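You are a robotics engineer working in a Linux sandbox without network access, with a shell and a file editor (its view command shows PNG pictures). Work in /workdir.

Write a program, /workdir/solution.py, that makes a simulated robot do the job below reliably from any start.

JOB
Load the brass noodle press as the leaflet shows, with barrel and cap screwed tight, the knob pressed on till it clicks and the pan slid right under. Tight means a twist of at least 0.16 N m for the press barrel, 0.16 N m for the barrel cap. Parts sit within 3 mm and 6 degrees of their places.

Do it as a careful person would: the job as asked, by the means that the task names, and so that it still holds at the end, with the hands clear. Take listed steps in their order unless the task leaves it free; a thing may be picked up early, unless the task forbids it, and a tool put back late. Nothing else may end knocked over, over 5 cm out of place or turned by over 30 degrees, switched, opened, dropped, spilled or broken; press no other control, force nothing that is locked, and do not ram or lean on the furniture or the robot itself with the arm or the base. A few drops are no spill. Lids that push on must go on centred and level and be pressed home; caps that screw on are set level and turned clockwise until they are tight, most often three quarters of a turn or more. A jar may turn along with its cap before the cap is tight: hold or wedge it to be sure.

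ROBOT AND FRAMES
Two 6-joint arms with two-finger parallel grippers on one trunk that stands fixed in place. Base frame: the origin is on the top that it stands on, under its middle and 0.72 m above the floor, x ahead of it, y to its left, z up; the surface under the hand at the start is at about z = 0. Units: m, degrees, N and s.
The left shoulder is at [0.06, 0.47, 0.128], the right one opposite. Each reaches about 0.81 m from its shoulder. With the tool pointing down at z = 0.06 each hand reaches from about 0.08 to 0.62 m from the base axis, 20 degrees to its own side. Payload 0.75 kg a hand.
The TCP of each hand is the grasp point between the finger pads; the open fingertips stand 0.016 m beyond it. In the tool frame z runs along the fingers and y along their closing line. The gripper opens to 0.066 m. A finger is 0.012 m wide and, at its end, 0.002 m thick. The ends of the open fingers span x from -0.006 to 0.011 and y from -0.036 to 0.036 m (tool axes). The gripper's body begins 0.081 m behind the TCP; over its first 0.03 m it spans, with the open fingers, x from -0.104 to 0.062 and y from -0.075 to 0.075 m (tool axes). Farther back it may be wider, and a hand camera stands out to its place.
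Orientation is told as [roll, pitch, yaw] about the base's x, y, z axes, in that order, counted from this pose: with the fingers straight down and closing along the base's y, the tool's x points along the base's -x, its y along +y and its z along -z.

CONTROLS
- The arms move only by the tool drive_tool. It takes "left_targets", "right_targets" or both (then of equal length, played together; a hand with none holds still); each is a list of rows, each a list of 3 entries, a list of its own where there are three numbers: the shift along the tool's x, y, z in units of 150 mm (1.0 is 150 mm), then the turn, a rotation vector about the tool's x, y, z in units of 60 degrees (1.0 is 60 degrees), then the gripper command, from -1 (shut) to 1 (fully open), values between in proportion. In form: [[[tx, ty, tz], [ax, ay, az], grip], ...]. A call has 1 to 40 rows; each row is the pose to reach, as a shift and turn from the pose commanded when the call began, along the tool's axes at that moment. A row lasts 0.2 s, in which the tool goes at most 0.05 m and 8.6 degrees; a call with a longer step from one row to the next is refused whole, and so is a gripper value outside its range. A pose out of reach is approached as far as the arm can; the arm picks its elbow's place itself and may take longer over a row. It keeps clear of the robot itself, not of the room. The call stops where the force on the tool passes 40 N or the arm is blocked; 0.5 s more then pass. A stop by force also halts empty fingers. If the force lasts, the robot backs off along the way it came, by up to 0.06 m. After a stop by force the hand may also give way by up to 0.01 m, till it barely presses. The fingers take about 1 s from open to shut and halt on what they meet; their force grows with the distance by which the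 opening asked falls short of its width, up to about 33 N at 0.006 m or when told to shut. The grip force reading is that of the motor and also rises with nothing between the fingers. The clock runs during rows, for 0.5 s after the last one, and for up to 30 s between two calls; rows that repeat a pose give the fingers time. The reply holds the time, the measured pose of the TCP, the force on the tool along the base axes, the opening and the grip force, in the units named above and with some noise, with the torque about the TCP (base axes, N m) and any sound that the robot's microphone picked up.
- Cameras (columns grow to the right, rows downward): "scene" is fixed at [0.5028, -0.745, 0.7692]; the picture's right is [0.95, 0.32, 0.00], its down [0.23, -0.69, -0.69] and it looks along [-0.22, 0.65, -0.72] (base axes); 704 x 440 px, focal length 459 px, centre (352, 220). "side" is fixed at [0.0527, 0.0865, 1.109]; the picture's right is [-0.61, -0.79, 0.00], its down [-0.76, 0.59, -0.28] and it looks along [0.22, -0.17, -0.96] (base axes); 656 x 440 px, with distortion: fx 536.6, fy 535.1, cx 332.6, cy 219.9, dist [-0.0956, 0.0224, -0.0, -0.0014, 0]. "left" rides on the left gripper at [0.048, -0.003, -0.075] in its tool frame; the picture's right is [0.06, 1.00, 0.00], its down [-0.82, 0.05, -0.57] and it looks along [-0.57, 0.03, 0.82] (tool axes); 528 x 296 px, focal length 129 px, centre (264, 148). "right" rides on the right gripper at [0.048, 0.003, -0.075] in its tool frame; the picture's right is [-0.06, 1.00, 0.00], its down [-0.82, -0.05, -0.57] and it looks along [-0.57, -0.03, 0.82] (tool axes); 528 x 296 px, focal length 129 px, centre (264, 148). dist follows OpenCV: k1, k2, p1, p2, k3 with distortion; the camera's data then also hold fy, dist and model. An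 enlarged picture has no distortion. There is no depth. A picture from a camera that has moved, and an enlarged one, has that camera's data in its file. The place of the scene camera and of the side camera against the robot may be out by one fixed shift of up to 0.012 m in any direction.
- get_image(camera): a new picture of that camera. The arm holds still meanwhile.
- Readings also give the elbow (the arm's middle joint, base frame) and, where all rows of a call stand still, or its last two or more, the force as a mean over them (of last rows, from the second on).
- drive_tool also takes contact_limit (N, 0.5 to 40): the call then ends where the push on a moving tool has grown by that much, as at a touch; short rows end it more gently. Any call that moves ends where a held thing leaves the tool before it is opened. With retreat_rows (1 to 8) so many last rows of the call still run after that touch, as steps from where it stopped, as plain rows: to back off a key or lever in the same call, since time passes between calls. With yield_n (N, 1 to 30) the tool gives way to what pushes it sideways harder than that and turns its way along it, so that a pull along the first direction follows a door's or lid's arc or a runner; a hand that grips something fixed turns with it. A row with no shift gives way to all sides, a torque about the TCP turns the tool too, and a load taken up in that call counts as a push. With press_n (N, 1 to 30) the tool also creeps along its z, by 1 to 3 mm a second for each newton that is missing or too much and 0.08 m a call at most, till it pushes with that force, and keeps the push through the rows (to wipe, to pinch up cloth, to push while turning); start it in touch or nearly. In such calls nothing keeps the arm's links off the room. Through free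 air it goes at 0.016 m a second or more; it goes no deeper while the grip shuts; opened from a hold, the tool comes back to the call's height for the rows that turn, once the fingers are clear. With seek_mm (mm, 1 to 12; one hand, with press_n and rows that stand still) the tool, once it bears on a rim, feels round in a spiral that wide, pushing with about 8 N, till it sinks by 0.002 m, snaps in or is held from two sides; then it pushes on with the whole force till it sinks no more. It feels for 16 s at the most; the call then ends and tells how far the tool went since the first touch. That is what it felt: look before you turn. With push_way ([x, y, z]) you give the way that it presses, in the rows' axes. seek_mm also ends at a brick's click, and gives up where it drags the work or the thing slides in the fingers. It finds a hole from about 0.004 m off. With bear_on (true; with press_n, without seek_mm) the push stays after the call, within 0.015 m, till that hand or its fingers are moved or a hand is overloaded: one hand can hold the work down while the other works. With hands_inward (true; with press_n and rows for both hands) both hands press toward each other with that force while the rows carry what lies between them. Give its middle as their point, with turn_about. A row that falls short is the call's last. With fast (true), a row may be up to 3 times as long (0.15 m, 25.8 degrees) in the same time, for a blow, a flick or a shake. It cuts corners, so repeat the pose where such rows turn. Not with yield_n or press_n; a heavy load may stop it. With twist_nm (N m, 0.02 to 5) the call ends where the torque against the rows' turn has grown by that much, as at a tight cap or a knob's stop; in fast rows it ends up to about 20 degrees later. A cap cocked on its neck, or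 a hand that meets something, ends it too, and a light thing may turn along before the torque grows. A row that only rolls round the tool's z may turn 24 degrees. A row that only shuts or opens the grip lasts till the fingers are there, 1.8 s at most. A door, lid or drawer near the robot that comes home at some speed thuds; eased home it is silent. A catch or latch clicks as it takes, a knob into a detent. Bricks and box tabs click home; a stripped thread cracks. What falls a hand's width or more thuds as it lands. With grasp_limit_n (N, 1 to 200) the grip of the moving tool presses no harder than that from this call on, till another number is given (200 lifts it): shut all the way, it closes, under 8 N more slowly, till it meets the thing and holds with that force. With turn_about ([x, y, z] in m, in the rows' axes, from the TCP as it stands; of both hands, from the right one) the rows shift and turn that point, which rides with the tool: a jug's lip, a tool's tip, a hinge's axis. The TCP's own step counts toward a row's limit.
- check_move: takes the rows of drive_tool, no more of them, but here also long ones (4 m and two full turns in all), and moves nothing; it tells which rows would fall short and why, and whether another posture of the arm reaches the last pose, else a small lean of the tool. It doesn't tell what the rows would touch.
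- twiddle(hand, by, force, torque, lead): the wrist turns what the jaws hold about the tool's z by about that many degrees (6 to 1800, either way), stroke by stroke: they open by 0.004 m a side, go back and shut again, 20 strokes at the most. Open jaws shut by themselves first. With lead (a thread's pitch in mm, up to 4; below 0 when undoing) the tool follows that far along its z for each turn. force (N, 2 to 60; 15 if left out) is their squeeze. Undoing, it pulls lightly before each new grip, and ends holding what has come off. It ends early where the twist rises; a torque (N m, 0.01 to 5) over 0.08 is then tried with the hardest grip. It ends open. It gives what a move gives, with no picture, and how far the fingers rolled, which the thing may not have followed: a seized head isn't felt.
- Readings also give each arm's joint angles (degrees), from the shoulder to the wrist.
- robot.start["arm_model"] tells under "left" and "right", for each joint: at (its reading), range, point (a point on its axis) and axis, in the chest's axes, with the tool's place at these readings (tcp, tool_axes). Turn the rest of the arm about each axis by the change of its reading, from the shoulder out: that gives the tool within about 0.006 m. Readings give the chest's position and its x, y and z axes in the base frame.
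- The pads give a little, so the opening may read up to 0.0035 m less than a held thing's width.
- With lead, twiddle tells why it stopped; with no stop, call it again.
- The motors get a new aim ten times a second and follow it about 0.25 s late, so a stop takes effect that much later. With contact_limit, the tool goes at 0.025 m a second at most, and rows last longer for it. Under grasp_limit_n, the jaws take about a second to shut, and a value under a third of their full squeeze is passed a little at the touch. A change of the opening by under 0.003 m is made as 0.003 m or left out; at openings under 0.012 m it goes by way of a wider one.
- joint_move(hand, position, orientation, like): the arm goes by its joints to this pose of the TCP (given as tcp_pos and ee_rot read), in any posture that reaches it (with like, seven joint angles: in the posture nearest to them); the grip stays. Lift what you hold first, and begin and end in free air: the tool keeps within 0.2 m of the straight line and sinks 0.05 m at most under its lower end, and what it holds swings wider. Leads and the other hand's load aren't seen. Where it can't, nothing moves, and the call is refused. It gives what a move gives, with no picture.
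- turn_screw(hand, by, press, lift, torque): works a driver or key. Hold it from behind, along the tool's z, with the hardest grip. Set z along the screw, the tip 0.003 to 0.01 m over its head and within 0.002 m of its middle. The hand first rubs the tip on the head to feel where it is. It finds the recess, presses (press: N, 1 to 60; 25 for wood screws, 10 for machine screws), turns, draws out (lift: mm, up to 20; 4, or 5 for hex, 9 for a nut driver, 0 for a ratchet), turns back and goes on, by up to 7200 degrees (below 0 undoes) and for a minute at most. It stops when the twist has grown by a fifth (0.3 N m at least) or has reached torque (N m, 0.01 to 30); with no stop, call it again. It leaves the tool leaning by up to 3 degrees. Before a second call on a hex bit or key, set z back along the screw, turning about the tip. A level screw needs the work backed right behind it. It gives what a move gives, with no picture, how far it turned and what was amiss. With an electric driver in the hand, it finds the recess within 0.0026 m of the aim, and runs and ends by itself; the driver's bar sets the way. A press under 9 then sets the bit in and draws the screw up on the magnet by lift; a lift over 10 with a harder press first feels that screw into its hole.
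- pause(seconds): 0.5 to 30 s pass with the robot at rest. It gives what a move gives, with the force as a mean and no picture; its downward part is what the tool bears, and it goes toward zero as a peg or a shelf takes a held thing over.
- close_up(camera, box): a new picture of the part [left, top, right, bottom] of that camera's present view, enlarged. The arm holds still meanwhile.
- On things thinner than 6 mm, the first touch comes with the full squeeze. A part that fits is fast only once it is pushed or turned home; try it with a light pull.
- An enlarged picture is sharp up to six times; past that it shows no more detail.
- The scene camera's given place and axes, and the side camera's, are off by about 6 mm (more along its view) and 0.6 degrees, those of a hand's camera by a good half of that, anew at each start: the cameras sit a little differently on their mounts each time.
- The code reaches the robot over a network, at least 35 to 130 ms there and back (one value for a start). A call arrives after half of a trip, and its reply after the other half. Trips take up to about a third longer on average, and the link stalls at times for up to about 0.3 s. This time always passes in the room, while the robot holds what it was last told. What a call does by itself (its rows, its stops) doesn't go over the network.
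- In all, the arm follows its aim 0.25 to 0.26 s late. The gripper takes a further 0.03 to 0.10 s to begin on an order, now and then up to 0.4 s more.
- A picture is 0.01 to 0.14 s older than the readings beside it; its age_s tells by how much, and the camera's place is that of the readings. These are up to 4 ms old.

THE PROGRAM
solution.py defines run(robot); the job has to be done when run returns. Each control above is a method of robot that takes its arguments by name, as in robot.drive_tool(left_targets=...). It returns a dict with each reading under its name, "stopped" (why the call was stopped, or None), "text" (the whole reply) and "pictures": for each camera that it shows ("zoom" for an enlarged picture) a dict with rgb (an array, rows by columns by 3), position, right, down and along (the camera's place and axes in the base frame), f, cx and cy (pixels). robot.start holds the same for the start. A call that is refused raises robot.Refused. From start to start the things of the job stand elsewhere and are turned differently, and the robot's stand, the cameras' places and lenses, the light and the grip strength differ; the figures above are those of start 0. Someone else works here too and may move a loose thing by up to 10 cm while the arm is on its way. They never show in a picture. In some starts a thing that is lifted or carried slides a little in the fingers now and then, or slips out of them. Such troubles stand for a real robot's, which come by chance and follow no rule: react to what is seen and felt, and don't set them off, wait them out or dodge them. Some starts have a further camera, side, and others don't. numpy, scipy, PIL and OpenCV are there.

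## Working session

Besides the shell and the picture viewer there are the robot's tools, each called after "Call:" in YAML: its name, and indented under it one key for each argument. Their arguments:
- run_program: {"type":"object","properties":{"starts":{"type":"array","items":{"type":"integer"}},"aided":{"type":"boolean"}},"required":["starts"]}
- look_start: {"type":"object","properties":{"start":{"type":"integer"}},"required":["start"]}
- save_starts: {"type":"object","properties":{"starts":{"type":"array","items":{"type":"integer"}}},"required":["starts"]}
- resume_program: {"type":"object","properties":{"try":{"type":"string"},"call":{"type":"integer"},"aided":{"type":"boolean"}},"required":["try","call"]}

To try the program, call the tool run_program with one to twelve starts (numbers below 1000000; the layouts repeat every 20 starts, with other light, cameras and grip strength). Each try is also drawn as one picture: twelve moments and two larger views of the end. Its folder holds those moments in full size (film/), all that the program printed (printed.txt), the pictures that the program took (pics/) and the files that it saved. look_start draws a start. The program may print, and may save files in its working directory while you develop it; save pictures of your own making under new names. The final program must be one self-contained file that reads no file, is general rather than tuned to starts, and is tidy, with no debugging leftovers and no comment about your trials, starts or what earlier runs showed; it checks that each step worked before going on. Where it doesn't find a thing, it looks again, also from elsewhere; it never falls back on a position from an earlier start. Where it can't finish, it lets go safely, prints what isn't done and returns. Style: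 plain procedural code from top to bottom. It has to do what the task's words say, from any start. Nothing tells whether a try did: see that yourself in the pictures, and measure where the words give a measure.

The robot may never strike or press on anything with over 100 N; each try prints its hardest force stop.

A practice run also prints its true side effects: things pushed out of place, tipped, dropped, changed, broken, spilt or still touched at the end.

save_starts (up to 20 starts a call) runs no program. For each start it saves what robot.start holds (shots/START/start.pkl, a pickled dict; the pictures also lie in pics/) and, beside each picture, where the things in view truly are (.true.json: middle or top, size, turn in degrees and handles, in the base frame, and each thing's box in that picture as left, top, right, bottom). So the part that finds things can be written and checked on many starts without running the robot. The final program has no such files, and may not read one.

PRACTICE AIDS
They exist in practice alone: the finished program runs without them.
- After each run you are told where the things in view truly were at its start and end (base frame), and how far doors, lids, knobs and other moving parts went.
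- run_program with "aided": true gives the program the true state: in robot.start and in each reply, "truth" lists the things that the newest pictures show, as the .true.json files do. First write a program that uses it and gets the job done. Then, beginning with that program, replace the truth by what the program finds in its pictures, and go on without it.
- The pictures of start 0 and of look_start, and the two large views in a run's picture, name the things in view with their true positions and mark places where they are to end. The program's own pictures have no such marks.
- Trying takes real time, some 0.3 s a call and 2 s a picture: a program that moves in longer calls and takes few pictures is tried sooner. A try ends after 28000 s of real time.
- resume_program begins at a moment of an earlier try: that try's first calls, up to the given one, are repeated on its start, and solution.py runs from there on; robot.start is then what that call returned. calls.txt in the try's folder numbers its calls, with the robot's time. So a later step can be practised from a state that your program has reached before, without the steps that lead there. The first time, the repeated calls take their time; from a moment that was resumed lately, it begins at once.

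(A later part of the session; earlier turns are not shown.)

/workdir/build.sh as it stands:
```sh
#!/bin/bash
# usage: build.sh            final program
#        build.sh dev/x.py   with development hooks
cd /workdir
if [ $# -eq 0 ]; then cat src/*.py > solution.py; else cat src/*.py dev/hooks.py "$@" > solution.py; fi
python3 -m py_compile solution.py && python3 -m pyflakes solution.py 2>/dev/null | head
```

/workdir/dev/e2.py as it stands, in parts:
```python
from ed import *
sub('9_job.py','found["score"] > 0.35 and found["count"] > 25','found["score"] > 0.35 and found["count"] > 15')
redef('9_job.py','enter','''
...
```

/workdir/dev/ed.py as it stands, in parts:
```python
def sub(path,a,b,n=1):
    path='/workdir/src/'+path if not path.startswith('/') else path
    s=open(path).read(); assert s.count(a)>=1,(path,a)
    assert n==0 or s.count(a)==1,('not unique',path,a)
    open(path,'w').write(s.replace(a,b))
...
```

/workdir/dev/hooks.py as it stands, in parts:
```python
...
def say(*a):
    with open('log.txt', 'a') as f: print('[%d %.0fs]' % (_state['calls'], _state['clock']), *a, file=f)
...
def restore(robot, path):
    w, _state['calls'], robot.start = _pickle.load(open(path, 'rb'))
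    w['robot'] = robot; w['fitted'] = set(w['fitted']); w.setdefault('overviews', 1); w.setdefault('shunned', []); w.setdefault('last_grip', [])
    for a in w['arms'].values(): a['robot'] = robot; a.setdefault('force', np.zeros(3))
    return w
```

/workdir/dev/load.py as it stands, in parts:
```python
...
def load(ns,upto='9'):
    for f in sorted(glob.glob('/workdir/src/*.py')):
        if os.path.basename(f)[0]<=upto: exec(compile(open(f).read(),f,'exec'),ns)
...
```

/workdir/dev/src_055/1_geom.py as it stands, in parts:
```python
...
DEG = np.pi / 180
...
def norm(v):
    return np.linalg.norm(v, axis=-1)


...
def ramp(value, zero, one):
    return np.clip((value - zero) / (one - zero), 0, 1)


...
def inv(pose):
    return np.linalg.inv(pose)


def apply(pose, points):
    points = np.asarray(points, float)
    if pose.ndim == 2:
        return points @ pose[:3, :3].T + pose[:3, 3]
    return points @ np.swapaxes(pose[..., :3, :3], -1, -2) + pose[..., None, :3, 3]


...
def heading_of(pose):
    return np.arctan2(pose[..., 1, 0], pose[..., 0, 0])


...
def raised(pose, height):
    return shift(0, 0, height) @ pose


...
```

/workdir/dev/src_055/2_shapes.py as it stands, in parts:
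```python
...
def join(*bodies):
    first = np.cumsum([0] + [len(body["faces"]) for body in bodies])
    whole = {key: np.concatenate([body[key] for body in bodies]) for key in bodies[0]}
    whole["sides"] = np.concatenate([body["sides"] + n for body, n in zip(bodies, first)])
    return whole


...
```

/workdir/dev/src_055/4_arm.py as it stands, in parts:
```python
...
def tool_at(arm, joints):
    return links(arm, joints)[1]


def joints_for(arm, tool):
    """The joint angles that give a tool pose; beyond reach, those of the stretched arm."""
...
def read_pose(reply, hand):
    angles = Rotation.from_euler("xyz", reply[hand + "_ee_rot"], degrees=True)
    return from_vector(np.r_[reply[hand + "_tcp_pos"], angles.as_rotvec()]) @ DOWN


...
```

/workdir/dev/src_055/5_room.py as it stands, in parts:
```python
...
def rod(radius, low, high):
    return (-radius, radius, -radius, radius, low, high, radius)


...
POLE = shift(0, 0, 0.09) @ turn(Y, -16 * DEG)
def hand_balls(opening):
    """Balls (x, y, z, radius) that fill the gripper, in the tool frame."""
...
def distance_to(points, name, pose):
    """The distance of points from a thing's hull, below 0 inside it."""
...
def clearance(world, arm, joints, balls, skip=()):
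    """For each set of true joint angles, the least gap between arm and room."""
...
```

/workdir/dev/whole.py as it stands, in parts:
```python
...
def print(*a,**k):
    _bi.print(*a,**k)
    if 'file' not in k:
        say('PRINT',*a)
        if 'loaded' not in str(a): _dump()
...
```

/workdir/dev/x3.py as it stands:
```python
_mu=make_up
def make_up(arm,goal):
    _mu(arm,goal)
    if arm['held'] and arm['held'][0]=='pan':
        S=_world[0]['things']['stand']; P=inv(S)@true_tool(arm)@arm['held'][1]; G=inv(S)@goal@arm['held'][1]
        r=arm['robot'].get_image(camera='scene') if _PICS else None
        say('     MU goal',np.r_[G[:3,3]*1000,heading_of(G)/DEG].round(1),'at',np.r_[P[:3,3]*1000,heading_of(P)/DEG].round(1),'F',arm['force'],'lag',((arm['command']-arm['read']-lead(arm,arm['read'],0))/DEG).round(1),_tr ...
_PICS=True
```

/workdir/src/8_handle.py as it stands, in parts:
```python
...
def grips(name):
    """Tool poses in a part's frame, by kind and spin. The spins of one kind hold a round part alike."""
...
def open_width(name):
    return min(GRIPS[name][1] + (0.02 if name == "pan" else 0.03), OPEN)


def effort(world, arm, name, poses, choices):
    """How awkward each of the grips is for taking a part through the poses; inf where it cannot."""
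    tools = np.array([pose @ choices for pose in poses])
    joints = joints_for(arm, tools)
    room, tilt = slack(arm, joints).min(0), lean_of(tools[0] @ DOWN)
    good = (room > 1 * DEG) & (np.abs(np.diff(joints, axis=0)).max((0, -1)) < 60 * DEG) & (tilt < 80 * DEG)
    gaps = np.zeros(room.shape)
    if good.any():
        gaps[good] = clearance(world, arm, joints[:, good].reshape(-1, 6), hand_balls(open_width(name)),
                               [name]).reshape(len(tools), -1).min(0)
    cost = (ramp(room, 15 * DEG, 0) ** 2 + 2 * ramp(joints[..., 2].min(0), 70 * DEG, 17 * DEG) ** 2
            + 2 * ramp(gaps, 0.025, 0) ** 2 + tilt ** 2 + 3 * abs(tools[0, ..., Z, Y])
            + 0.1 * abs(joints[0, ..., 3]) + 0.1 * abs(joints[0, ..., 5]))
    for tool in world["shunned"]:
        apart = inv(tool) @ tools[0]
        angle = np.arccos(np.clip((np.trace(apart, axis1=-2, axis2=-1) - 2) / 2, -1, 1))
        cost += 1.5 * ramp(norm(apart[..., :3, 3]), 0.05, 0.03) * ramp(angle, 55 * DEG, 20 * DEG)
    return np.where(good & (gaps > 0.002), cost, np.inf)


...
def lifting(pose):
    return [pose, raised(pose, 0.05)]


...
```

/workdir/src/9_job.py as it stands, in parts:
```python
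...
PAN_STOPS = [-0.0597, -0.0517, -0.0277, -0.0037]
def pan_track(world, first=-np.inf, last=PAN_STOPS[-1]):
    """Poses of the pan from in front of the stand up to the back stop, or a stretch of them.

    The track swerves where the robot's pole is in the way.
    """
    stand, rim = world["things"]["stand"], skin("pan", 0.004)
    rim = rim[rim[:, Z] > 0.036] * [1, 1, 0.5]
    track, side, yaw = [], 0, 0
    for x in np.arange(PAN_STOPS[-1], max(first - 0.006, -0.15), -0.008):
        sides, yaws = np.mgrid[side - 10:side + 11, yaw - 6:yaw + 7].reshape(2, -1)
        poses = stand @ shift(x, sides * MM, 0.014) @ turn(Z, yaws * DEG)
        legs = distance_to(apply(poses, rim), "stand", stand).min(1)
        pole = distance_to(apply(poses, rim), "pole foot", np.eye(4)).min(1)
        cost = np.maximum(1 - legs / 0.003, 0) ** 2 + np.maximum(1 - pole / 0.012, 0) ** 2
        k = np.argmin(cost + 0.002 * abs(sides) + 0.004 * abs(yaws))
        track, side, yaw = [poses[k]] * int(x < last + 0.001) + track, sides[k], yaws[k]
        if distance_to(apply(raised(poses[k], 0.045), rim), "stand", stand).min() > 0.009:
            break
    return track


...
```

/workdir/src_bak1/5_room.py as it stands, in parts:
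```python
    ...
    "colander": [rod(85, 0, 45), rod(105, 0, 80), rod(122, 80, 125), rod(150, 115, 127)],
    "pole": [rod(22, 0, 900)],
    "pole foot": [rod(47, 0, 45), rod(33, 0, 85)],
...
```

```bash
cd /workdir && grep -v " fit \|creep" runs/065_start181/log.txt | sed -E "s/\['.*//; s/ +/ /g" | cut -c1-220 | sed -n 1,60p
```

```text
[655 682s] ===== pan cpu 1
[656 687s] PLAN pan right 13 -45.0 None 0.2s
[675 703s] GRASP pan right opening 13.3 est [ 149.59 -323.07 19.04] truth ([0.333, -0.374, 0.02], 0, -180.0) tilt 14
[676 706s] <drive_tool> stopped in row 7 (right hand): the held thing left the tool; the commanded pose is now the measured one STOPPED keys=[]
[676 706s] RESYNC right [ 0.42 -0.45 -0.61 -0.61 0.56 1.02] [ 0.3 -0.4 0. ] at [ 333.83 -335.04 75.29] 
[676 706s] PRINT Setback: the pan slipped out of the fingers.
[677 707s] push [0. 0. 0.] read [1.3, 0.5, 1.8] None z 75.2
[698 736s] SURVEY {'pan': ([336.0, -398.0, 20.0], 0)} stand [183.59 -52.4 ]
[698 736s] PLAN pan right 13 -45.0 None 0.2s
[718 757s] GRASP pan right opening 13.3 est [ 151.17 -322.05 19.29] truth ([0.334, -0.373, 0.02], 0, -179.0) tilt 14
[723 766s] AIM pan views 2 est [-137.74 -42.04 68.15] 0.7 true [-139. -44. 68.] 1 rod 
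[726 768s] MU goal [-113.4 -35.6 32.1 13.6] at [-112.7 -36.7 29.5 13.8] F [-0.6 -3. 0.2] lag [-0. 0.7 0. 0.1 0.1 0.3] ([0.043, -0.096, 0.049], 0, -77.0)
[728 768s] MU goal [-113.4 -35.6 32.1 13.6] at [-112.3 -38.6 29.6 13.3] F [-0.4 -7. -2.6] lag [ 0. 0.5 -0.2 0.2 0. -0.1] ([0.044, -0.097, 0.049], 0, -77.0)
[730 769s] MU goal [-113.4 -35.6 32.1 13.6] at [-113.2 -35.9 31.5 13.7] F [ 0.2 -5.8 -2.6] lag [ 0.1 0.4 0. 0.1 -0.2 0.1] ([0.043, -0.095, 0.051], 1, -77.0)
[732 769s] AIM pan views 2 est [-136.31 -42.31 51.72] 0.4 true [-137. -44. 51.] 1 rod 
[735 771s] AIM pan views 2 est [-135.73 -40.79 44.93] 0.3 true [-137. -43. 44.] 1 rod 
[737 772s] MU goal [-112.5 -36. 24.2 13.2] at [-112.5 -36.1 23.2 13.3] F [0.4 1.2 1.5] lag [-0.1 0.7 0.5 0. -0.2 0.1] ([0.043, -0.094, 0.042], 1, -77.0)
[739 773s] MU goal [-104.6 -29. 24.2 19.2] at [-106.3 -34.8 21.2 17.4] F [ 0.3 -6.3 -1. ] lag [ 0.1 0.8 -0.2 -0.2 -0. 0. ] ([0.05, -0.094, 0.041], 1, -73.0)
[741 774s] MU goal [-104.6 -29. 24.2 19.2] at [-105.2 -32.3 21.9 18.7] F [ 0. -4.2 -2.1] lag [-0. 0.8 -0.6 -0.2 0.2 -0.1] ([0.051, -0.093, 0.041], 1, -72.0)
[743 774s] MU goal [-104.6 -29. 24.2 19.2] at [-104.7 -29. 25.1 19.1] F [ 0. -6.5 -2.8] lag [ 0. 0.7 -0.1 -0.2 -0.4 -0.1] ([0.052, -0.089, 0.045], 1, -71.0)
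[745 775s] MU goal [-96.6 -20. 24.3 25.2] at [-102.6 -23.5 24.7 23.5] F [-2.5 -7.2 -1.7] lag [-0.5 1.1 -0.7 -0.4 0.2 -0.7] ([0.055, -0.086, 0.044], 1, -67.0)
[747 776s] MU goal [-96.6 -20. 24.3 25.2] at [-94.5 -20.1 23.5 25.1] F [-0.4 -6. -1.8] lag [-0.1 0.9 -0.4 -0.1 -0. -0.1] ([0.063, -0.083, 0.043], 1, -65.0)
[749 777s] MU goal [-88.6 -13.9 24.3 22.2] at [-89. -14.1 23.4 23.5] F [ 0. -7. -1.7] lag [-0. 0.6 -0.2 0.1 -0.1 0.4] ([0.068, -0.076, 0.043], 1, -67.0)
[751 778s] MU goal [-80.7 -6.9 24.3 16.2] at [-82.7 -9.6 24.9 18.4] F [ 0.1 -5.9 -0.3] lag [-0. 0.8 -0.2 0.3 -0.4 0.5] ([0.074, -0.069, 0.044], 1, -72.0)
[753 779s] MU goal [-80.7 -6.9 24.3 16.2] at [-81.7 -8.2 24.3 16.6] F [-0.4 -5.9 -0.4] lag [-0.1 0.7 -0.1 0.3 -0.6 0.2] ([0.074, -0.067, 0.044], 1, -74.0)
[755 780s] MU goal [-72.7 -1.9 24.3 10.2] at [-73.2 -3.2 23.6 11.5] F [-1.4 -7. -1.7] lag [ 0.1 0.8 -0.5 0.2 0. 0.3] ([0.082, -0.06, 0.043], 1, -79.0)
[757 781s] MU goal [-64.7 0.2 24.3 7.2] at [-66.8 -2. 24.1 8.7] F [-0.8 -5.9 -1.8] lag [ 0.2 1.1 -0.8 0.2 0.1 0.7] ([0.089, -0.058, 0.043], 1, -82.0)
[759 781s] MU goal [-64.7 0.2 24.3 7.2] at [-66.8 -0.1 24.1 7.2] F [-0.9 -7.1 -1.4] lag [-0. 1.1 -0.8 -0. 0.2 0.2] ([0.088, -0.055, 0.043], 1, -83.0)
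[761 782s] MU goal [-64.7 0.2 24.3 7.2] at [-66. 0.2 24. 7. ] F [-0.4 -6.8 -2.1] lag [-0.1 1.1 -0.9 -0.1 0.4 -0. ] ([0.09, -0.055, 0.043], 1, -84.0)
[763 783s] MU goal [-56.7 2.2 24.4 4.2] at [-59.7 1.4 23.2 5.2] F [-0.6 -7.6 -1.6] lag [-0.2 0.8 -0.6 -0.1 -0. 0. ] ([0.096, -0.053, 0.042], 1, -85.0)
[765 784s] MU goal [-56.7 2.2 24.4 4.2] at [-57.3 2.2 23.4 4.3] F [-1.3 -4.1 -1. ] lag [-0.2 0.6 -0.5 -0. -0.1 -0.2] ([0.098, -0.052, 0.043], 1, -86.0)
[767 785s] MU goal [-56.7 2.2 16.4 4.2] at [-56.5 3.7 23.4 3.5] F [-0.2 -2.2 2.9] lag [-0.2 0.9 0.1 0.1 -0.5 -1.2] ([0.098, -0.05, 0.042], 1, -87.0)
[769 785s] AIM pan views 2 est [-80.4 1.61 43.05] 0.2 true [-82. 0. 42.] 1 rod 
[771 786s] MU goal [-59.8 1. 13.9 4. ] at [-56.4 2.5 16.6 3.3] F [ 0.5 -0.2 1.8] lag [ 0.2 1. 0.1 -0. -0.2 -1.1] ([0.098, -0.051, 0.036], 1, -87.0)
[773 787s] MU goal [-51.8 2. 13.9 2. ] at [-56.8 2.2 15.8 3.1] F [-1.3 -4.6 6. ] lag [-0.3 1.2 -0. -0.1 -0.3 -0.8] ([0.098, -0.051, 0.035], 1, -87.0)
[775 788s] MU goal [-51.8 2. 13.9 2. ] at [-56.6 1.9 14.8 2.6] F [-3.4 -8.2 6.3] lag [-0.8 1.3 -0. -0.1 -0.5 -1. ] ([0.099, -0.051, 0.035], 1, -87.0)
[777 789s] MU goal [-51.8 2. 13.9 2. ] at [-54.4 2.4 14.9 2.3] F [-2.5 -4.2 9.1] lag [-0.9 1.4 0.1 -0.2 -0.6 -1. ] ([0.101, -0.05, 0.035], 1, -88.0)
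[779 790s] MU goal [-51.8 2. 13.9 2. ] at [-53.5 2.3 14.7 1.9] F [-2. -1.7 9.7] lag [-1. 1.5 0. -0.4 -0.6 -1.1] ([0.102, -0.05, 0.035], 1, -88.0)
[801 809s] GRASP pan right opening 13.3 est [-76.57 2.06 33.91] truth ([0.102, -0.05, 0.034], 0, -88.0) tilt 1
[803 809s] AIM pan views 2 est [-77.79 -0.01 32.15] 0.8 true [-78. 0. 34.] 0 rod 
[805 810s] MU goal [-50.8 0.5 15.1 2. ] at [-52.6 0.4 13. 2.1] F [ 0. -3.8 1.9] lag [-0.2 0.7 0. 0.2 -0.1 -0.2] ([0.102, -0.052, 0.034], 0, -87.0)
[807 811s] MU goal [-42.8 1.5 15.1 0. ] at [-44.6 -2.3 13.2 0.7] F [ 0.1 -6.2 -1. ] lag [-0.1 0.9 -0.5 0.1 -0.2 0.2] ([0.11, -0.053, 0.034], 0, -89.0)
[809 812s] MU goal [-42.8 1.5 15.1 0. ] at [-43.6 -1.6 13.5 -0.1] F [-0.3 -6.8 -1.2] lag [-0.1 1. -0.9 0.1 -0.2 -0.1] ([0.111, -0.052, 0.035], 0, -89.0)
[811 813s] MU goal [-42.8 1.5 15.1 0. ] at [-43.6 1. 14.4 -0.1] F [-0.3 -3.8 -0.4] lag [-0.2 0.8 -0.7 0.2 -0.3 -0.3] ([0.111, -0.05, 0.035], 0, -89.0)
[813 813s] MU goal [-34.8 1.6 15.1 0. ] at [-35.9 1. 14.8 -0.3] F [ 0.4 -6.2 -1.2] lag [-0.1 0.7 -0.6 0.3 -0.4 -0.5] ([0.119, -0.05, 0.036], 0, -90.0)
[815 814s] MU goal [-26.8 1.6 15.1 0. ] at [-28.1 1.2 14.7 -0.2] F [ 0.2 -3. -1.2] lag [ 0. 0.7 -0.7 0.3 -0.3 -0.5] ([0.127, -0.049, 0.036], 0, -89.0)
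[837 832s] GRASP pan right opening 13.3 est [-50.57 3.56 34.4 ] truth ([0.127, -0.049, 0.034], 0, -89.0) tilt 8
[839 832s] AIM pan views 2 est [-51.64 1.22 34.31] 1.7 true [-53. 1. 34.] 0 rod 
[841 834s] MU goal [-26.5 1.3 15.7 -0. ] at [-26. 3.3 16. 1.3] F [ 0.2 -0.3 7. ] lag [-0.3 0.8 0. 1. 0.2 0.1] ([0.127, -0.049, 0.034], 0, -89.0)
[843 834s] MU goal [-26.5 1.3 15.7 -0. ] at [-26.8 0.9 14.2 0.5] F [ 0.2 -4.2 0.6] lag [-0.2 0.8 -0.3 0.7 0.4 0.4] ([0.126, -0.05, 0.034], 0, -90.0)
[845 835s] MU goal [-18.5 1.3 15.7 -0. ] at [-23. -0.9 14.1 -0.3] F [-0.8 -6.7 0.2] lag [-0.5 0.8 -0.4 0.5 0.3 -0.2] ([0.13, -0.052, 0.034], 0, -91.0)
[847 836s] MU goal [-18.5 1.3 15.7 -0. ] at [-19.9 -1.3 14. -0.4] F [ 0.3 -7. -1.4] lag [-0.4 0.8 -0.6 0.3 0.1 -0.2] ([0.133, -0.052, 0.034], 0, -91.0)
[849 837s] MU goal [-18.5 1.3 15.7 -0. ] at [-17.8 -0.9 13.7 -0.4] F [-0.1 -1.2 0.1] lag [-0.2 0.6 -0.6 0.1 0.1 -0.2] ([0.136, -0.052, 0.034], 0, -91.0)
[851 838s] MU goal [-18.5 1.3 15.7 -0. ] at [-17.6 0.6 15. -0.3] F [ 0. -7.7 -2.2] lag [ 0. 0.6 -0.5 -0.1 -0.1 -0.1] ([0.136, -0.05, 0.035], 0, -91.0)
[853 839s] MU goal [-10.5 1.3 15.7 -0. ] at [-12.7 0.5 14.7 -0.4] F [-1. -5.6 -2.6] lag [ 0.1 0.4 -0.4 -0.4 -0.2 -0.3] ([0.141, -0.05, 0.035], 0, -91.0)
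[855 839s] MU goal [-10.5 1.3 15.7 -0. ] at [-10.6 3.2 15.7 0.1] F [-0.4 2.3 -0.1] lag [-0. 0.3 -0.3 -0.1 0.1 -0.3] ([0.143, -0.048, 0.036], 1, -90.0)
[857 840s] MU goal [-2.5 1.3 15.7 -0. ] at [-4.5 2.2 15.8 -0. ] F [ 0.2 -3.7 -1.4] lag [-0.1 0.3 -0.1 0. 0.1 -0.4] ([0.149, -0.049, 0.036], 1, -90.0)
[859 841s] MU goal [-2.5 1.3 15.7 -0. ] at [-3. 2. 15.8 0.1] F [-1.2 -2.3 -1.8] lag [-0.1 0.2 -0. 0.2 -0. -0.4] ([0.15, -0.049, 0.036], 1, -90.0)
[861 841s] AIM pan views 2 est [-27.76 1.04 35.58] 1.1 true [-30. 1. 36.] 1 rod 
[864 842s] AIM pan views 2 est [-27.26 -1.27 39.6 ] 0.4 true [-29. -2. 40.] 1 rod 
```

```bash
cd /workdir/dev && python3 - <<'E'
from ed import *
sub('9_job.py','''        k = np.argmin(cost + 0.002 * abs(sides) + 0.004 * abs(yaws))
''','''        k = np.argmin(cost + 0.002 * abs(sides - side + 8 * np.tan(yaw * DEG)) + 0.004 * abs(yaws - yaw))
''')
sub('8_handle.py','+ 2 * ramp(gaps, 0.025, 0) ** 2 + tilt','+ 3 * ramp(gaps, 0.025, 0) ** 3 + tilt')
E
cd /workdir && cat > dev/t27.py <<'E'
import pickle,glob,sys,numpy as np
np.set_printoptions(precision=1,suppress=True,linewidth=220)
exec(''.join(open(f).read() for f in sorted(glob.glob('/workdir/src/*.py'))))
balls=hand_balls(open_width('pan')); G=grips('pan')
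for f in sorted(glob.glob('/workdir/runs/064_start[12][02468]1/ck_knob.pkl')):
    w,c,s=pickle.load(open(f,'rb')); S=w['things']['stand']; arm=w['arms']['right']
    full=pan_track(w); print(f[14:27],S[:2,3]*1000,arm['offsets']/DEG,[tuple(np.round(np.r_[(inv(S)@t)[:2,3]*1000,heading_of(t)/DEG]).astype(int).tolist()) for t in full[:9]])
    *tr,last=pan_track(w,last=PAN_STOPS[0]); tr=[raised(p,0.01) for p in [*tr,last]]+[raised(last,0.002)]
    way0=[*tr[::-1],raised(tr[0],0.025)]
    E=effort(w,arm,'pan',way0,G)[:,0]; F=effort(w,arm,'pan',lifting(w['things']['pan']),G)[:,0]
    for k in (12,13,14):
        J=joints_for(arm,np.array([p@G[k,0] for p in tr])); R=tool_at(arm,J-arm['offsets']); P=apply(R,balls[:,:3])
        print('   ',k,'%.2f + %.2f = %.2f'%(E[k],F[k],E[k]+F[k]),1000*clearance(w,arm,J,balls,['pan']),'read pole',1000*(distance_to(P,'pole',POLE)-balls[:,3]).min(1))
E
python3 dev/t27.py
```

```text
064_start141/ [183.2 -52.2] [-0.7 -0.4  0.5  0.8 -0.3  0.7] [(-116, -32, 26), (-108, -28, 26), (-100, -24, 26), (-92, -18, 22), (-84, -11, 16), (-76, -6, 10), (-68, -4, 7), (-60, -2, 4), (-52, -1, 2)]
    12 inf + 0.39 = inf [ 17.9  17.9  19.3  18.2   9.2   0.6  -7.5 -15.6 -15.6] read pole [14.9 15.2 15.9 15.6 19.6 29.1 32.3 29.3 28. ]
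    13 0.97 + 0.26 = 1.24 [17.6 18.4 17.9 14.8 15.7  9.7 10.1 11.  10.3] read pole [14.2 15.  15.4 11.  10.7 18.  27.3 21.5 20.9]
    14 1.26 + 0.17 = 1.43 [18.1 17.8 18.8 11.7  7.4  9.6  9.  15.2 13.6] read pole [15.6 14.5 14.8  8.9  2.8  6.7 15.3 20.2 19.9]
064_start161/ [183.9 -51.6] [-0.8 -0.6  0.7  0.8 -0.5  0.9] [(-116, -32, 26), (-108, -28, 26), (-100, -24, 26), (-92, -19, 22), (-84, -11, 16), (-76, -6, 10), (-68, -4, 7), (-60, -2, 4), (-52, -1, 2)]
    12 inf + 0.39 = inf [ 17.5  17.7  19.2  18.4   9.1   0.5  -7.6 -15.7 -15.7] read pole [13.8 14.3 15.  15.3 18.7 28.2 31.8 28.7 27.5]
    13 1.03 + 0.26 = 1.29 [17.4 18.  17.7 15.5 16.   9.3 10.3 10.8 10.3] read pole [13.1 13.9 14.5 10.8  9.7 17.1 26.5 21.  20.4]
    14 1.24 + 0.17 = 1.41 [17.7 17.5 18.5 12.3  7.5  9.1  9.2 15.8 13.7] read pole [14.5 13.4 13.7  8.8  1.7  5.8 14.4 19.7 19.3]
064_start181/ [183.6 -52.4] [-0.8 -0.4  0.4  0.8 -0.2  1.1] [(-116, -32, 25), (-108, -28, 25), (-100, -24, 25), (-92, -18, 22), (-84, -11, 16), (-76, -6, 10), (-68, -4, 7), (-60, -2, 4), (-52, -1, 2)]
    12 inf + 0.39 = inf [ 17.3  17.5  19.1  18.3   9.2   0.6  -7.5 -15.7 -15.7] read pole [14.9 15.  15.7 15.8 19.5 28.9 33.2 30.1 28.9]
    13 0.96 + 0.26 = 1.22 [17.3 17.5 17.2 15.1 16.1  9.8 10.4 10.9 10.3] read pole [14.  14.8 14.9 11.3 10.7 17.9 27.1 22.5 21.9]
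    14 1.21 + 0.17 = 1.37 [17.3 17.3 17.8 11.9  7.7  9.7  9.4 15.6 13.9] read pole [15.  14.  14.4  9.3  2.9  6.6 15.  21.2 20.8]
064_start201/ [182.2 -51.3] [-0.6 -0.5  0.6  0.8 -0.4  0.6] [(-116, -33, 26), (-108, -29, 26), (-100, -25, 26), (-92, -20, 24), (-84, -12, 18), (-76, -7, 12), (-68, -4, 7), (-60, -2, 4), (-52, -1, 2)]
    12 inf + 0.39 = inf [ 18.1  17.9  19.1  18.4   9.1   0.4  -7.8 -15.9 -15.9] read pole [15.1 15.6 16.2 16.8 18.9 27.6 31.6 28.6 27.3]
    13 1.08 + 0.26 = 1.34 [17.6 18.7 18.  16.5 15.  12.4  9.  10.6 10.1] read pole [14.5 15.2 15.7 13.4 10.8 16.9 27.  20.8 20.2]
    14 1.18 + 0.17 = 1.35 [18.3 17.8 18.7 14.8  7.8 10.8  8.  14.1 12.5] read pole [15.9 14.8 15.1 12.5  4.   6.2 15.  19.5 19.2]
064_start221/ [178.9 -51.9] [-0.  -0.7  0.7  0.7 -0.3  1.1] [(-116, -34, 26), (-108, -30, 26), (-100, -25, 26), (-92, -20, 24), (-84, -12, 18), (-76, -7, 12), (-68, -4, 7), (-60, -2, 4), (-52, -1, 2)]
    12 inf + 0.39 = inf [ 18.   18.   17.8  18.5   9.1   0.5  -7.8 -15.9 -15.9] read pole [15.7 16.3 16.2 16.9 19.3 28.  32.1 29.2 27.9]
    13 1.40 + 0.26 = 1.67 [17.6 18.3 17.4 15.2 12.7 11.9  7.  10.7 10.1] read pole [15.1 15.8 15.6 13.4 10.9 17.2 27.4 21.1 20.5]
    14 1.51 + 0.17 = 1.68 [19.2 18.1 17.5 14.4  6.1  8.1  6.2 10.9 10.1] read pole [16.5 15.3 14.8 12.3  4.   6.3 15.2 19.7 19.4]
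064_start241/ [184.7 -53.2] [-0.9 -0.5  0.6  0.8 -0.2  0.6] [(-116, -31, 25), (-108, -27, 25), (-100, -23, 25), (-92, -17, 20), (-84, -10, 14), (-76, -5, 8), (-68, -3, 5), (-60, -2, 4), (-52, -1, 2)]
    12 inf + 0.40 = inf [ 17.6  18.   19.8  18.1   9.1   0.5  -7.6 -15.6 -15.6] read pole [14.3 14.1 15.  15.  20.  29.5 28.3 29.6 28.4]
    13 1.24 + 0.27 = 1.50 [17.9 17.8 17.7 14.9 16.   8.  10.7 11.  10.4] read pole [13.3 14.2 14.   9.4 10.4 18.9 23.7 22.  21.5]
    14 1.24 + 0.17 = 1.41 [17.6 17.7 18.  10.5  8.   7.5  9.5 16.8 15.3] read pole [14.2 13.2 13.8  6.2  1.5  7.1 16.3 20.8 20.5]
```

```bash
cd /workdir && cat > dev/t28.py <<'E'
import pickle,glob,sys,numpy as np
np.set_printoptions(precision=1,suppress=True,linewidth=220)
exec(''.join(open(f).read() for f in sorted(glob.glob('/workdir/src/*.py'))))
w,c,s=pickle.load(open('/workdir/runs/061_start121/ck_knob.pkl','rb')); arm=w['arms']['right']
balls=hand_balls(0.013)
for J in [[91.99,13.51,106.5,5.63,62.9,-112.83],[92.81,13.69,106.2,3.51,63.69,-111.31],[96.77,12.93,108.34,4.86,62.16,-100.39],[91.03,13.4,106.24,7.35,62.5,-112.35],[93.05,13.6,106.36,4.28,63.39,-113.22]]:
    J=np.array(J)*DEG
    for tag,j in (('true',J),('read',J-arm['offsets'])):
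        P=apply(tool_at(arm,j),balls[:,:3]); d=distance_to(P,'pole',POLE)-balls[:,3]; e=distance_to(P,'pole foot',np.eye(4))-balls[:,3]
        print(tag,'pole %.1f'%(1000*d.min()),balls[d.argmin()]*1000,P[d.argmin()]*1000,'foot %.1f'%(1000*e.min()))
E
python3 dev/t28.py; grep -n "pole" src/*.py | cut -c1-170; grep -h "would meet" runs/0{55,57,61,64}_*/log.txt | wc -l; for d in runs/0{57,61,64}_*; do n=$(grep -c "would meet" $d/log.txt); [ $n -gt 0 ] && echo $d $n $(grep -A1 "would meet" $d/log.txt | grep RESYNC | sed -E "s/.*\] \['//; s/'//g" | tr -d ',' | awk '{print $1,$2,$3,$4,$5}' | sort | uniq -c | sort -rn | head -3); done
```

```text
true pole 7.3 [-12. -57. -90.  19.] [  4.5 -39.5 146.7] foot 28.1
read pole 4.7 [-12. -57. -90.  19.] [ -1.2 -39.3 145.3] foot 26.4
true pole 6.8 [-12. -57. -90.  19.] [  2.3 -40.2 145. ] foot 26.8
read pole 4.6 [-12. -57. -90.  19.] [ -3.4 -40.  143.6] foot 25.2
true pole 6.7 [ 12. -57. -90.  19.] [  4.5 -40.  138.3] foot 22.1
read pole 3.7 [ 12. -57. -90.  19.] [ -1.6 -39.  137.3] foot 20.9
true pole 7.5 [-12. -57. -90.  19.] [ 10.1 -35.9 150.2] foot 31.5
read pole 4.0 [-12. -57. -90.  19.] [  4.2 -35.6 148.9] foot 29.6
true pole 6.6 [-12. -57. -90.  19.] [ -2.  -41.5 145.6] foot 26.9
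read pole 4.4 [ 12. -57. -90.  19.] [ 13.7 -30.8 142.5] foot 25.5
src/5_room.py:23:    "pole": [rod(18, 0, 900)],
src/5_room.py:24:    "pole foot": [rod(50, 0, 43), (-36, 36, -36, 36, 0, 58, 4), rod(32, 0, 98)],
src/5_room.py:70:    fixed = [("pole", POLE), ("pole foot", np.eye(4))]
src/9_job.py:252:    The track swerves where the robot's pole is in the way.
src/9_job.py:261:        pole = distance_to(apply(poses, rim), "pole foot", np.eye(4)).min(1)
src/9_job.py:262:        cost = np.maximum(1 - legs / 0.003, 0) ** 2 + np.maximum(1 - pole / 0.012, 0) ** 2
294
runs/057_start109 19 19 take reach_round creep creep steer
runs/061_start121 145 145 take_handle reach_round creep creep steer
runs/064_start141 1 1 fit_part slide_pan enter_pan close_in go_straight
runs/064_start201 44 39 fit_part fit_part slide_pan enter_pan guide 4 run fit_part fit_part slide_pan guide 1 run fit_part fit_part slide_pan enter_pan
runs/064_start221 27 20 fit_part fit_part slide_pan enter_pan guide 4 fit_part fit_part slide_pan enter_pan close_in 1 slide_pan enter_pan close_in go_straight follow
runs/064_start241 58 50 fit_part fit_part slide_pan enter_pan guide 4 fit_part fit_part slide_pan enter_pan close_in 1 run fit_part fit_part slide_pan enter_pangrep: runs/055_*/log.txt: No such file or directory
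```

```bash
cd /workdir/dev && python3 - <<'E'
from ed import *
sub('8_handle.py','+ 3 * ramp(gaps, 0.025, 0) ** 3 + tilt','+ 2 * ramp(gaps, 0.025, 0) ** 2 + tilt')
sub('5_room.py','"pole": [rod(18, 0, 900)]','"pole": [rod(22, 0, 900)]')
E
cd /workdir; python3 dev/t27.py | grep -v "^    12" | cut -c1-100; grep -B8 -A3 "would meet" runs/057_start109/log.txt | grep -v "would meet" | sed -E "s/\['.*//; s/ +/ /g" | cut -c1-170 | sed -n '1,12p;26,40p'; grep PRINT runs/057_start109/log.txt
```

```text
064_start141/ [183.2 -52.2] [-0.7 -0.4  0.5  0.8 -0.3  0.7] [(-116, -32, 26), (-108, -28, 26), (-100
    13 1.03 + 0.27 = 1.30 [13.6 14.4 13.9 10.8 11.7  9.7 10.1 11.  10.3] read pole [10.2 11.  11.4  
    14 1.70 + 0.17 = 1.88 [14.1 13.8 14.8  7.7  3.4  8.2  9.  15.2 13.6] read pole [11.6 10.5 10.8  
064_start161/ [183.9 -51.6] [-0.8 -0.6  0.7  0.8 -0.5  0.9] [(-116, -32, 26), (-108, -28, 26), (-100
    13 1.08 + 0.26 = 1.34 [13.4 14.  13.7 11.5 12.   9.3 10.3 10.8 10.3] read pole [ 9.1  9.9 10.5  
    14 1.69 + 0.17 = 1.86 [13.7 13.5 14.5  8.3  3.5  8.7  9.2 14.6 13.7] read pole [10.5  9.4  9.7  
064_start181/ [183.6 -52.4] [-0.8 -0.4  0.4  0.8 -0.2  1.1] [(-116, -32, 25), (-108, -28, 25), (-100
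    13 1.02 + 0.26 = 1.28 [13.3 13.5 13.2 11.1 12.1  9.8 10.4 10.9 10.3] read pole [10.  10.8 10.9  
    14 1.66 + 0.17 = 1.83 [13.3 13.3 13.8  7.9  3.7  8.6  9.4 15.2 13.9] read pole [11.  10.  10.4  
064_start201/ [182.2 -51.3] [-0.6 -0.5  0.6  0.8 -0.4  0.6] [(-116, -33, 26), (-108, -29, 26), (-100
    13 1.11 + 0.26 = 1.37 [13.6 14.7 14.  12.5 11.  12.4  9.  10.6 10.1] read pole [10.5 11.2 11.7  
    14 1.64 + 0.17 = 1.81 [14.3 13.8 14.7 10.8  3.8  6.8  8.  14.1 12.5] read pole [11.9 10.8 11.1  
064_start221/ [178.9 -51.9] [-0.  -0.7  0.7  0.7 -0.3  1.1] [(-116, -34, 26), (-108, -30, 26), (-100
    13 1.32 + 0.26 = 1.59 [13.6 14.3 13.4 11.2  8.7 11.9  7.  10.7 10.1] read pole [11.1 11.8 11.6  
    14 1.89 + 0.17 = 2.06 [15.2 14.1 13.5 10.4  2.1  4.1  6.2 10.9 10.1] read pole [12.5 11.3 10.8  
064_start241/ [184.7 -53.2] [-0.9 -0.5  0.6  0.8 -0.2  0.6] [(-116, -31, 25), (-108, -27, 25), (-100
    13 1.22 + 0.27 = 1.48 [13.9 13.8 13.7 10.9 13.3  8.  10.7 11.  10.4] read pole [ 9.3 10.2 10.   
    14 1.62 + 0.17 = 1.79 [13.6 13.7 14.   6.5  4.   7.5  9.5 16.2 15.3] read pole [10.2  9.2  9.8  
[614 616s] checkpoint cap
[614 616s] ===== knob cpu 84
[615 620s] PLAN knob right 22 22.5 None 0.5s
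[617 624s] fit knob 0.89 n128 moved [-0.84 -0.05 -0.81] [-0.24 0.03 1.12] sd [0.13 0.4 0.65 0.4 0.43 4.55]
[617 624s] fit knob 0.91 n128 moved [ 0.67 0.16 -0.69] [-0.24 0.04 -0.82] sd [0.14 0.44 0.7 0.4 0.43 4.35]
[619 626s] fit knob 0.92 n235 moved [-0.84 -0.76 -0.05] [-0.33 0.03 -0.5 ] sd [0.05 0.12 0.19 0.25 0.32 2.02]
[623 629s] creep [-0.45 0.62 14.45] -> [ 0.34 -0.25 0.29] rot [-0.05 0.44 0.14] in 4 elbow 143
[624 629s] fit knob 0.93 n250 moved [-0.02 -0.36 0.29] [-0.11 -0. -1.38] sd [0.05 0.11 0.15 0.22 0.27 1.89]
[628 632s] RESYNC right [ 0.01 1.42 0.93 -0.31 -1.43 0.64] [0.2 1. 2.1] at [ 193.52 -363.65 46.43] 
[629 633s] RESYNC right [-0.01 1.22 0.62 -0.19 -0.99 0.37] [-0.6 0.3 4. ] at [ 193.42 -363.75 46.43] 
[630 634s] RESYNC right [ 0.03 1.2 0.61 -0.18 -0.97 0.39] [1.4 0.8 2.8] at [ 193.42 -363.95 46.33] 
[631 635s] RESYNC right [ 0.05 1.13 0.67 -0.25 -1.03 0.43] [0.2 0.5 3.1] at [ 193.33 -363.96 46.22] 
[642 643s] PRINT Setback: the fingers do not get round the knob.
--
[669 682s] fit knob 0.91 n124 moved [-0.91 -0.86 -0.86] [-0.2 0.03 -0.46] sd [0.14 0.44 0.69 0.4 0.43 4.52]
[669 682s] fit knob 0.91 n123 moved [ 0.61 -0.75 -0.88] [-0.2 0.02 -0.21] sd [0.14 0.42 0.67 0.4 0.44 4.6 ]
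[671 684s] fit knob 0.92 n222 moved [-0.54 -0.78 0.55] [-0.36 0.04 -2.7 ] sd [0.05 0.13 0.2 0.26 0.33 2.16]
[674 686s] creep [-0.33 1.27 14.03] -> [0.04 0.17 0.35] rot [0.01 0.33 3. ] in 3 elbow 143
[675 686s] fit knob 0.95 n232 moved [-0. -0.08 -0. ] [-0.12 -0.02 -0.3 ] sd [0.05 0.12 0.17 0.24 0.29 2.11]
[680 690s] creep [ 0.04 0.2 21.43] -> [ 0.56 -0.42 0.35] rot [0.16 0.39 3.29] in 5 elbow 145
[681 690s] fit knob 0.95 n252 moved [-0.24 -0.24 0.26] [-0.14 -0.01 -0.25] sd [0.05 0.14 0.14 0.24 0.25 2.1 ]
[687 695s] RESYNC right [ 0.01 2.2 1.14 0.27 -2.48 0.66] [0.7 0.9 2.9] at [ 193.98 -363.95 35.45] 
[688 696s] RESYNC right [ 0.01 0.74 0.5 -0.05 -0.56 0.13] [-0.2 0.3 3.1] at [ 193.88 -364.06 35.33] 
[689 697s] RESYNC right [ 0.01 0.84 0.43 -0.02 -0.47 0.14] [0.4 1. 2.6] at [ 193.88 -364.16 35.23] 
[690 697s] RESYNC right [-0.01 0.85 0.42 -0.03 -0.48 0.12] [ 0.4 -0.2 2.5] at [ 193.78 -364.26 35.13] 
[691 698s] RESYNC right [-0.01 0.87 0.42 -0.04 -0.52 0.14] [-0.2 0.7 3.1] at [ 193.68 -364.36 35.13] 
[692 699s] RESYNC right [ 0. 0.82 0.44 -0.03 -0.5 0.14] [ 0.2 -0.1 1.7] at [ 193.68 -364.36 35.03] 
[642 643s] PRINT Setback: the fingers do not get round the knob.
[692 699s] PRINT Setback: the fingers do not get round the knob.
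[906 903s] PRINT The press is loaded.
```

```bash
cd /workdir && cat > dev/r.py <<'E'
import glob as _glob
_RESUME='x'
def new_world(robot):
    def d(f):
        w,_,_s=_pickle.load(open(f,'rb'))
        return sum(norm(a['read']-joints_for(a,read_pose(robot.start,h))) for h,a in w['arms'].items())
    f=min(_glob.glob('/workdir/runs/064_start[12][02468]1/ck_knob.pkl'),key=d); say('resume',f,d(f))
    return restore(robot,f)
E
./build.sh dev/dbg.py dev/whole.py dev/x3.py dev/r.py
```

```text
(no output)
```

Call:
resume_program:
  try: "064_start201"
  call: 694
  aided: true

```text
start 201: the program ran to its end; ended at 858 s after 212 calls; force stops 0; side effects: none; picture: runs/066_start201/film.png
truly, at the start (base frame, m): die cup middle [0.184, 0.201, 0.009], turned 157.0 degrees; pandan dough middle [0.039, -0.082, 0.023], turned -102.0 degrees; piston middle [0.124, 0.083, 0.044], turned 42.0 degrees; catch pan middle [0.332, -0.373, 0.02], turned 180.0 degrees; press barrel middle [0.311, 0.057, 0.026], turned 93.0 degrees; barrel cap middle [0.024, -0.2, 0.009], turned 178.0 degrees; push knob middle [0.14, -0.241, 0.016], turned 57.0 degrees; leaflet middle [0.479, -0.051, 0.133], turned -87.0 degrees; flat dough saucer middle [0.09, 0.25, 0.003], turned -90.0 degrees; colander middle [0.47, 0.39, 0.063], turned -82.0 degrees
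truly, at the end (base frame, m): die cup middle [0.18, -0.05, 0.099], turned 145.0 degrees; pandan dough middle [0.18, -0.05, 0.116], turned -116.0 degrees; piston middle [0.18, -0.051, 0.182], turned 44.0 degrees; catch pan middle [0.152, -0.049, 0.034], turned -91.0 degrees; press barrel middle [0.18, -0.05, 0.13], turned 79.0 degrees; barrel cap middle [0.18, -0.05, 0.169], turned 160.0 degrees; push knob middle [0.18, -0.051, 0.23], turned 56.0 degrees; colander middle [0.47, 0.39, 0.063], turned -82.0 degrees; flat dough saucer middle [0.09, 0.25, 0.003], turned -90.0 degrees
The press is loaded.
```

Call:
resume_program:
  try: "064_start221"
  call: 688
  aided: true

```text
start 221: the program ran to its end; ended at 1024 s after 421 calls; force stops 0; side effects: none; picture: runs/067_start221/film.png
truly, at the start (base frame, m): die cup middle [0.183, 0.201, 0.009], turned 157.0 degrees; pandan dough middle [0.039, -0.082, 0.023], turned -102.0 degrees; piston middle [0.124, 0.083, 0.044], turned 42.0 degrees; catch pan middle [0.332, -0.373, 0.02], turned 180.0 degrees; press barrel middle [0.311, 0.057, 0.026], turned 93.0 degrees; barrel cap middle [0.024, -0.2, 0.009], turned 178.0 degrees; push knob middle [0.14, -0.241, 0.016], turned 57.0 degrees; leaflet middle [0.479, -0.05, 0.133], turned -87.0 degrees; flat dough saucer middle [0.09, 0.25, 0.003], turned -90.0 degrees; colander middle [0.47, 0.39, 0.063], turned -82.0 degrees
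truly, at the end (base frame, m): die cup middle [0.18, -0.05, 0.099], turned 151.0 degrees; pandan dough middle [0.18, -0.05, 0.116], turned -117.0 degrees; piston middle [0.18, -0.051, 0.182], turned 32.0 degrees; catch pan middle [0.152, -0.05, 0.034], turned -90.0 degrees; press barrel middle [0.18, -0.05, 0.13], turned 76.0 degrees; barrel cap middle [0.18, -0.05, 0.169], turned 161.0 degrees; push knob middle [0.18, -0.051, 0.23], turned 60.0 degrees; colander middle [0.47, 0.39, 0.063], turned -82.0 degrees; flat dough saucer middle [0.09, 0.25, 0.003], turned -90.0 degrees
Setback: the pan jams between the legs.
Setback: the pan is not where it was.
The press is loaded.
```

Call:
resume_program:
  try: "064_start241"
  call: 682
  aided: true

```text
start 241: the program ran to its end; ended at 928 s after 254 calls; force stops 0; side effects: none; picture: runs/068_start241/film.png
truly, at the start (base frame, m): die cup middle [0.183, 0.201, 0.009], turned 157.0 degrees; pandan dough middle [0.039, -0.082, 0.023], turned -102.0 degrees; piston middle [0.124, 0.083, 0.044], turned 42.0 degrees; catch pan middle [0.332, -0.373, 0.02], turned 180.0 degrees; press barrel middle [0.311, 0.057, 0.026], turned 93.0 degrees; barrel cap middle [0.024, -0.2, 0.009], turned 178.0 degrees; push knob middle [0.14, -0.241, 0.016], turned 57.0 degrees; leaflet middle [0.479, -0.05, 0.133], turned -87.0 degrees; flat dough saucer middle [0.09, 0.25, 0.003], turned -90.0 degrees; colander middle [0.47, 0.39, 0.063], turned -82.0 degrees
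truly, at the end (base frame, m): die cup middle [0.18, -0.05, 0.099], turned 147.0 degrees; pandan dough middle [0.18, -0.051, 0.116], turned -107.0 degrees; piston middle [0.181, -0.05, 0.182], turned 40.0 degrees; catch pan middle [0.151, -0.05, 0.034], turned -91.0 degrees; press barrel middle [0.18, -0.05, 0.13], turned 131.0 degrees; barrel cap middle [0.18, -0.05, 0.169], turned 136.0 degrees; push knob middle [0.181, -0.05, 0.23], turned 64.0 degrees; colander middle [0.47, 0.39, 0.063], turned -82.0 degrees; flat dough saucer middle [0.09, 0.25, 0.003], turned -90.0 degrees
The press is loaded.
```

Call:
resume_program:
  try: "064_start181"
  call: 655
  aided: true

```text
start 181: the program ran to its end; ended at 817 s after 181 calls; force stops 0; side effects: none; picture: runs/069_start181/film.png
truly, at the start (base frame, m): die cup middle [0.183, 0.201, 0.009], turned 157.0 degrees; pandan dough middle [0.039, -0.082, 0.023], turned -102.0 degrees; piston middle [0.124, 0.083, 0.044], turned 42.0 degrees; catch pan middle [0.332, -0.373, 0.02], turned 180.0 degrees; press barrel middle [0.311, 0.057, 0.026], turned 93.0 degrees; barrel cap middle [0.024, -0.2, 0.009], turned 178.0 degrees; push knob middle [0.14, -0.241, 0.016], turned 57.0 degrees; leaflet middle [0.479, -0.05, 0.133], turned -87.0 degrees; flat dough saucer middle [0.09, 0.25, 0.003], turned -90.0 degrees; colander middle [0.47, 0.39, 0.063], turned -82.0 degrees
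truly, at the end (base frame, m): piston middle [0.18, -0.05, 0.182], turned 32.0 degrees; catch pan middle [0.152, -0.05, 0.034], turned -90.0 degrees; press barrel middle [0.18, -0.05, 0.13], turned 69.0 degrees; barrel cap middle [0.18, -0.05, 0.169], turned 155.0 degrees; push knob middle [0.18, -0.05, 0.23], turned 55.0 degrees; colander middle [0.47, 0.39, 0.063], turned -82.0 degrees; flat dough saucer middle [0.09, 0.25, 0.003], turned -90.0 degrees
The press is loaded.
```

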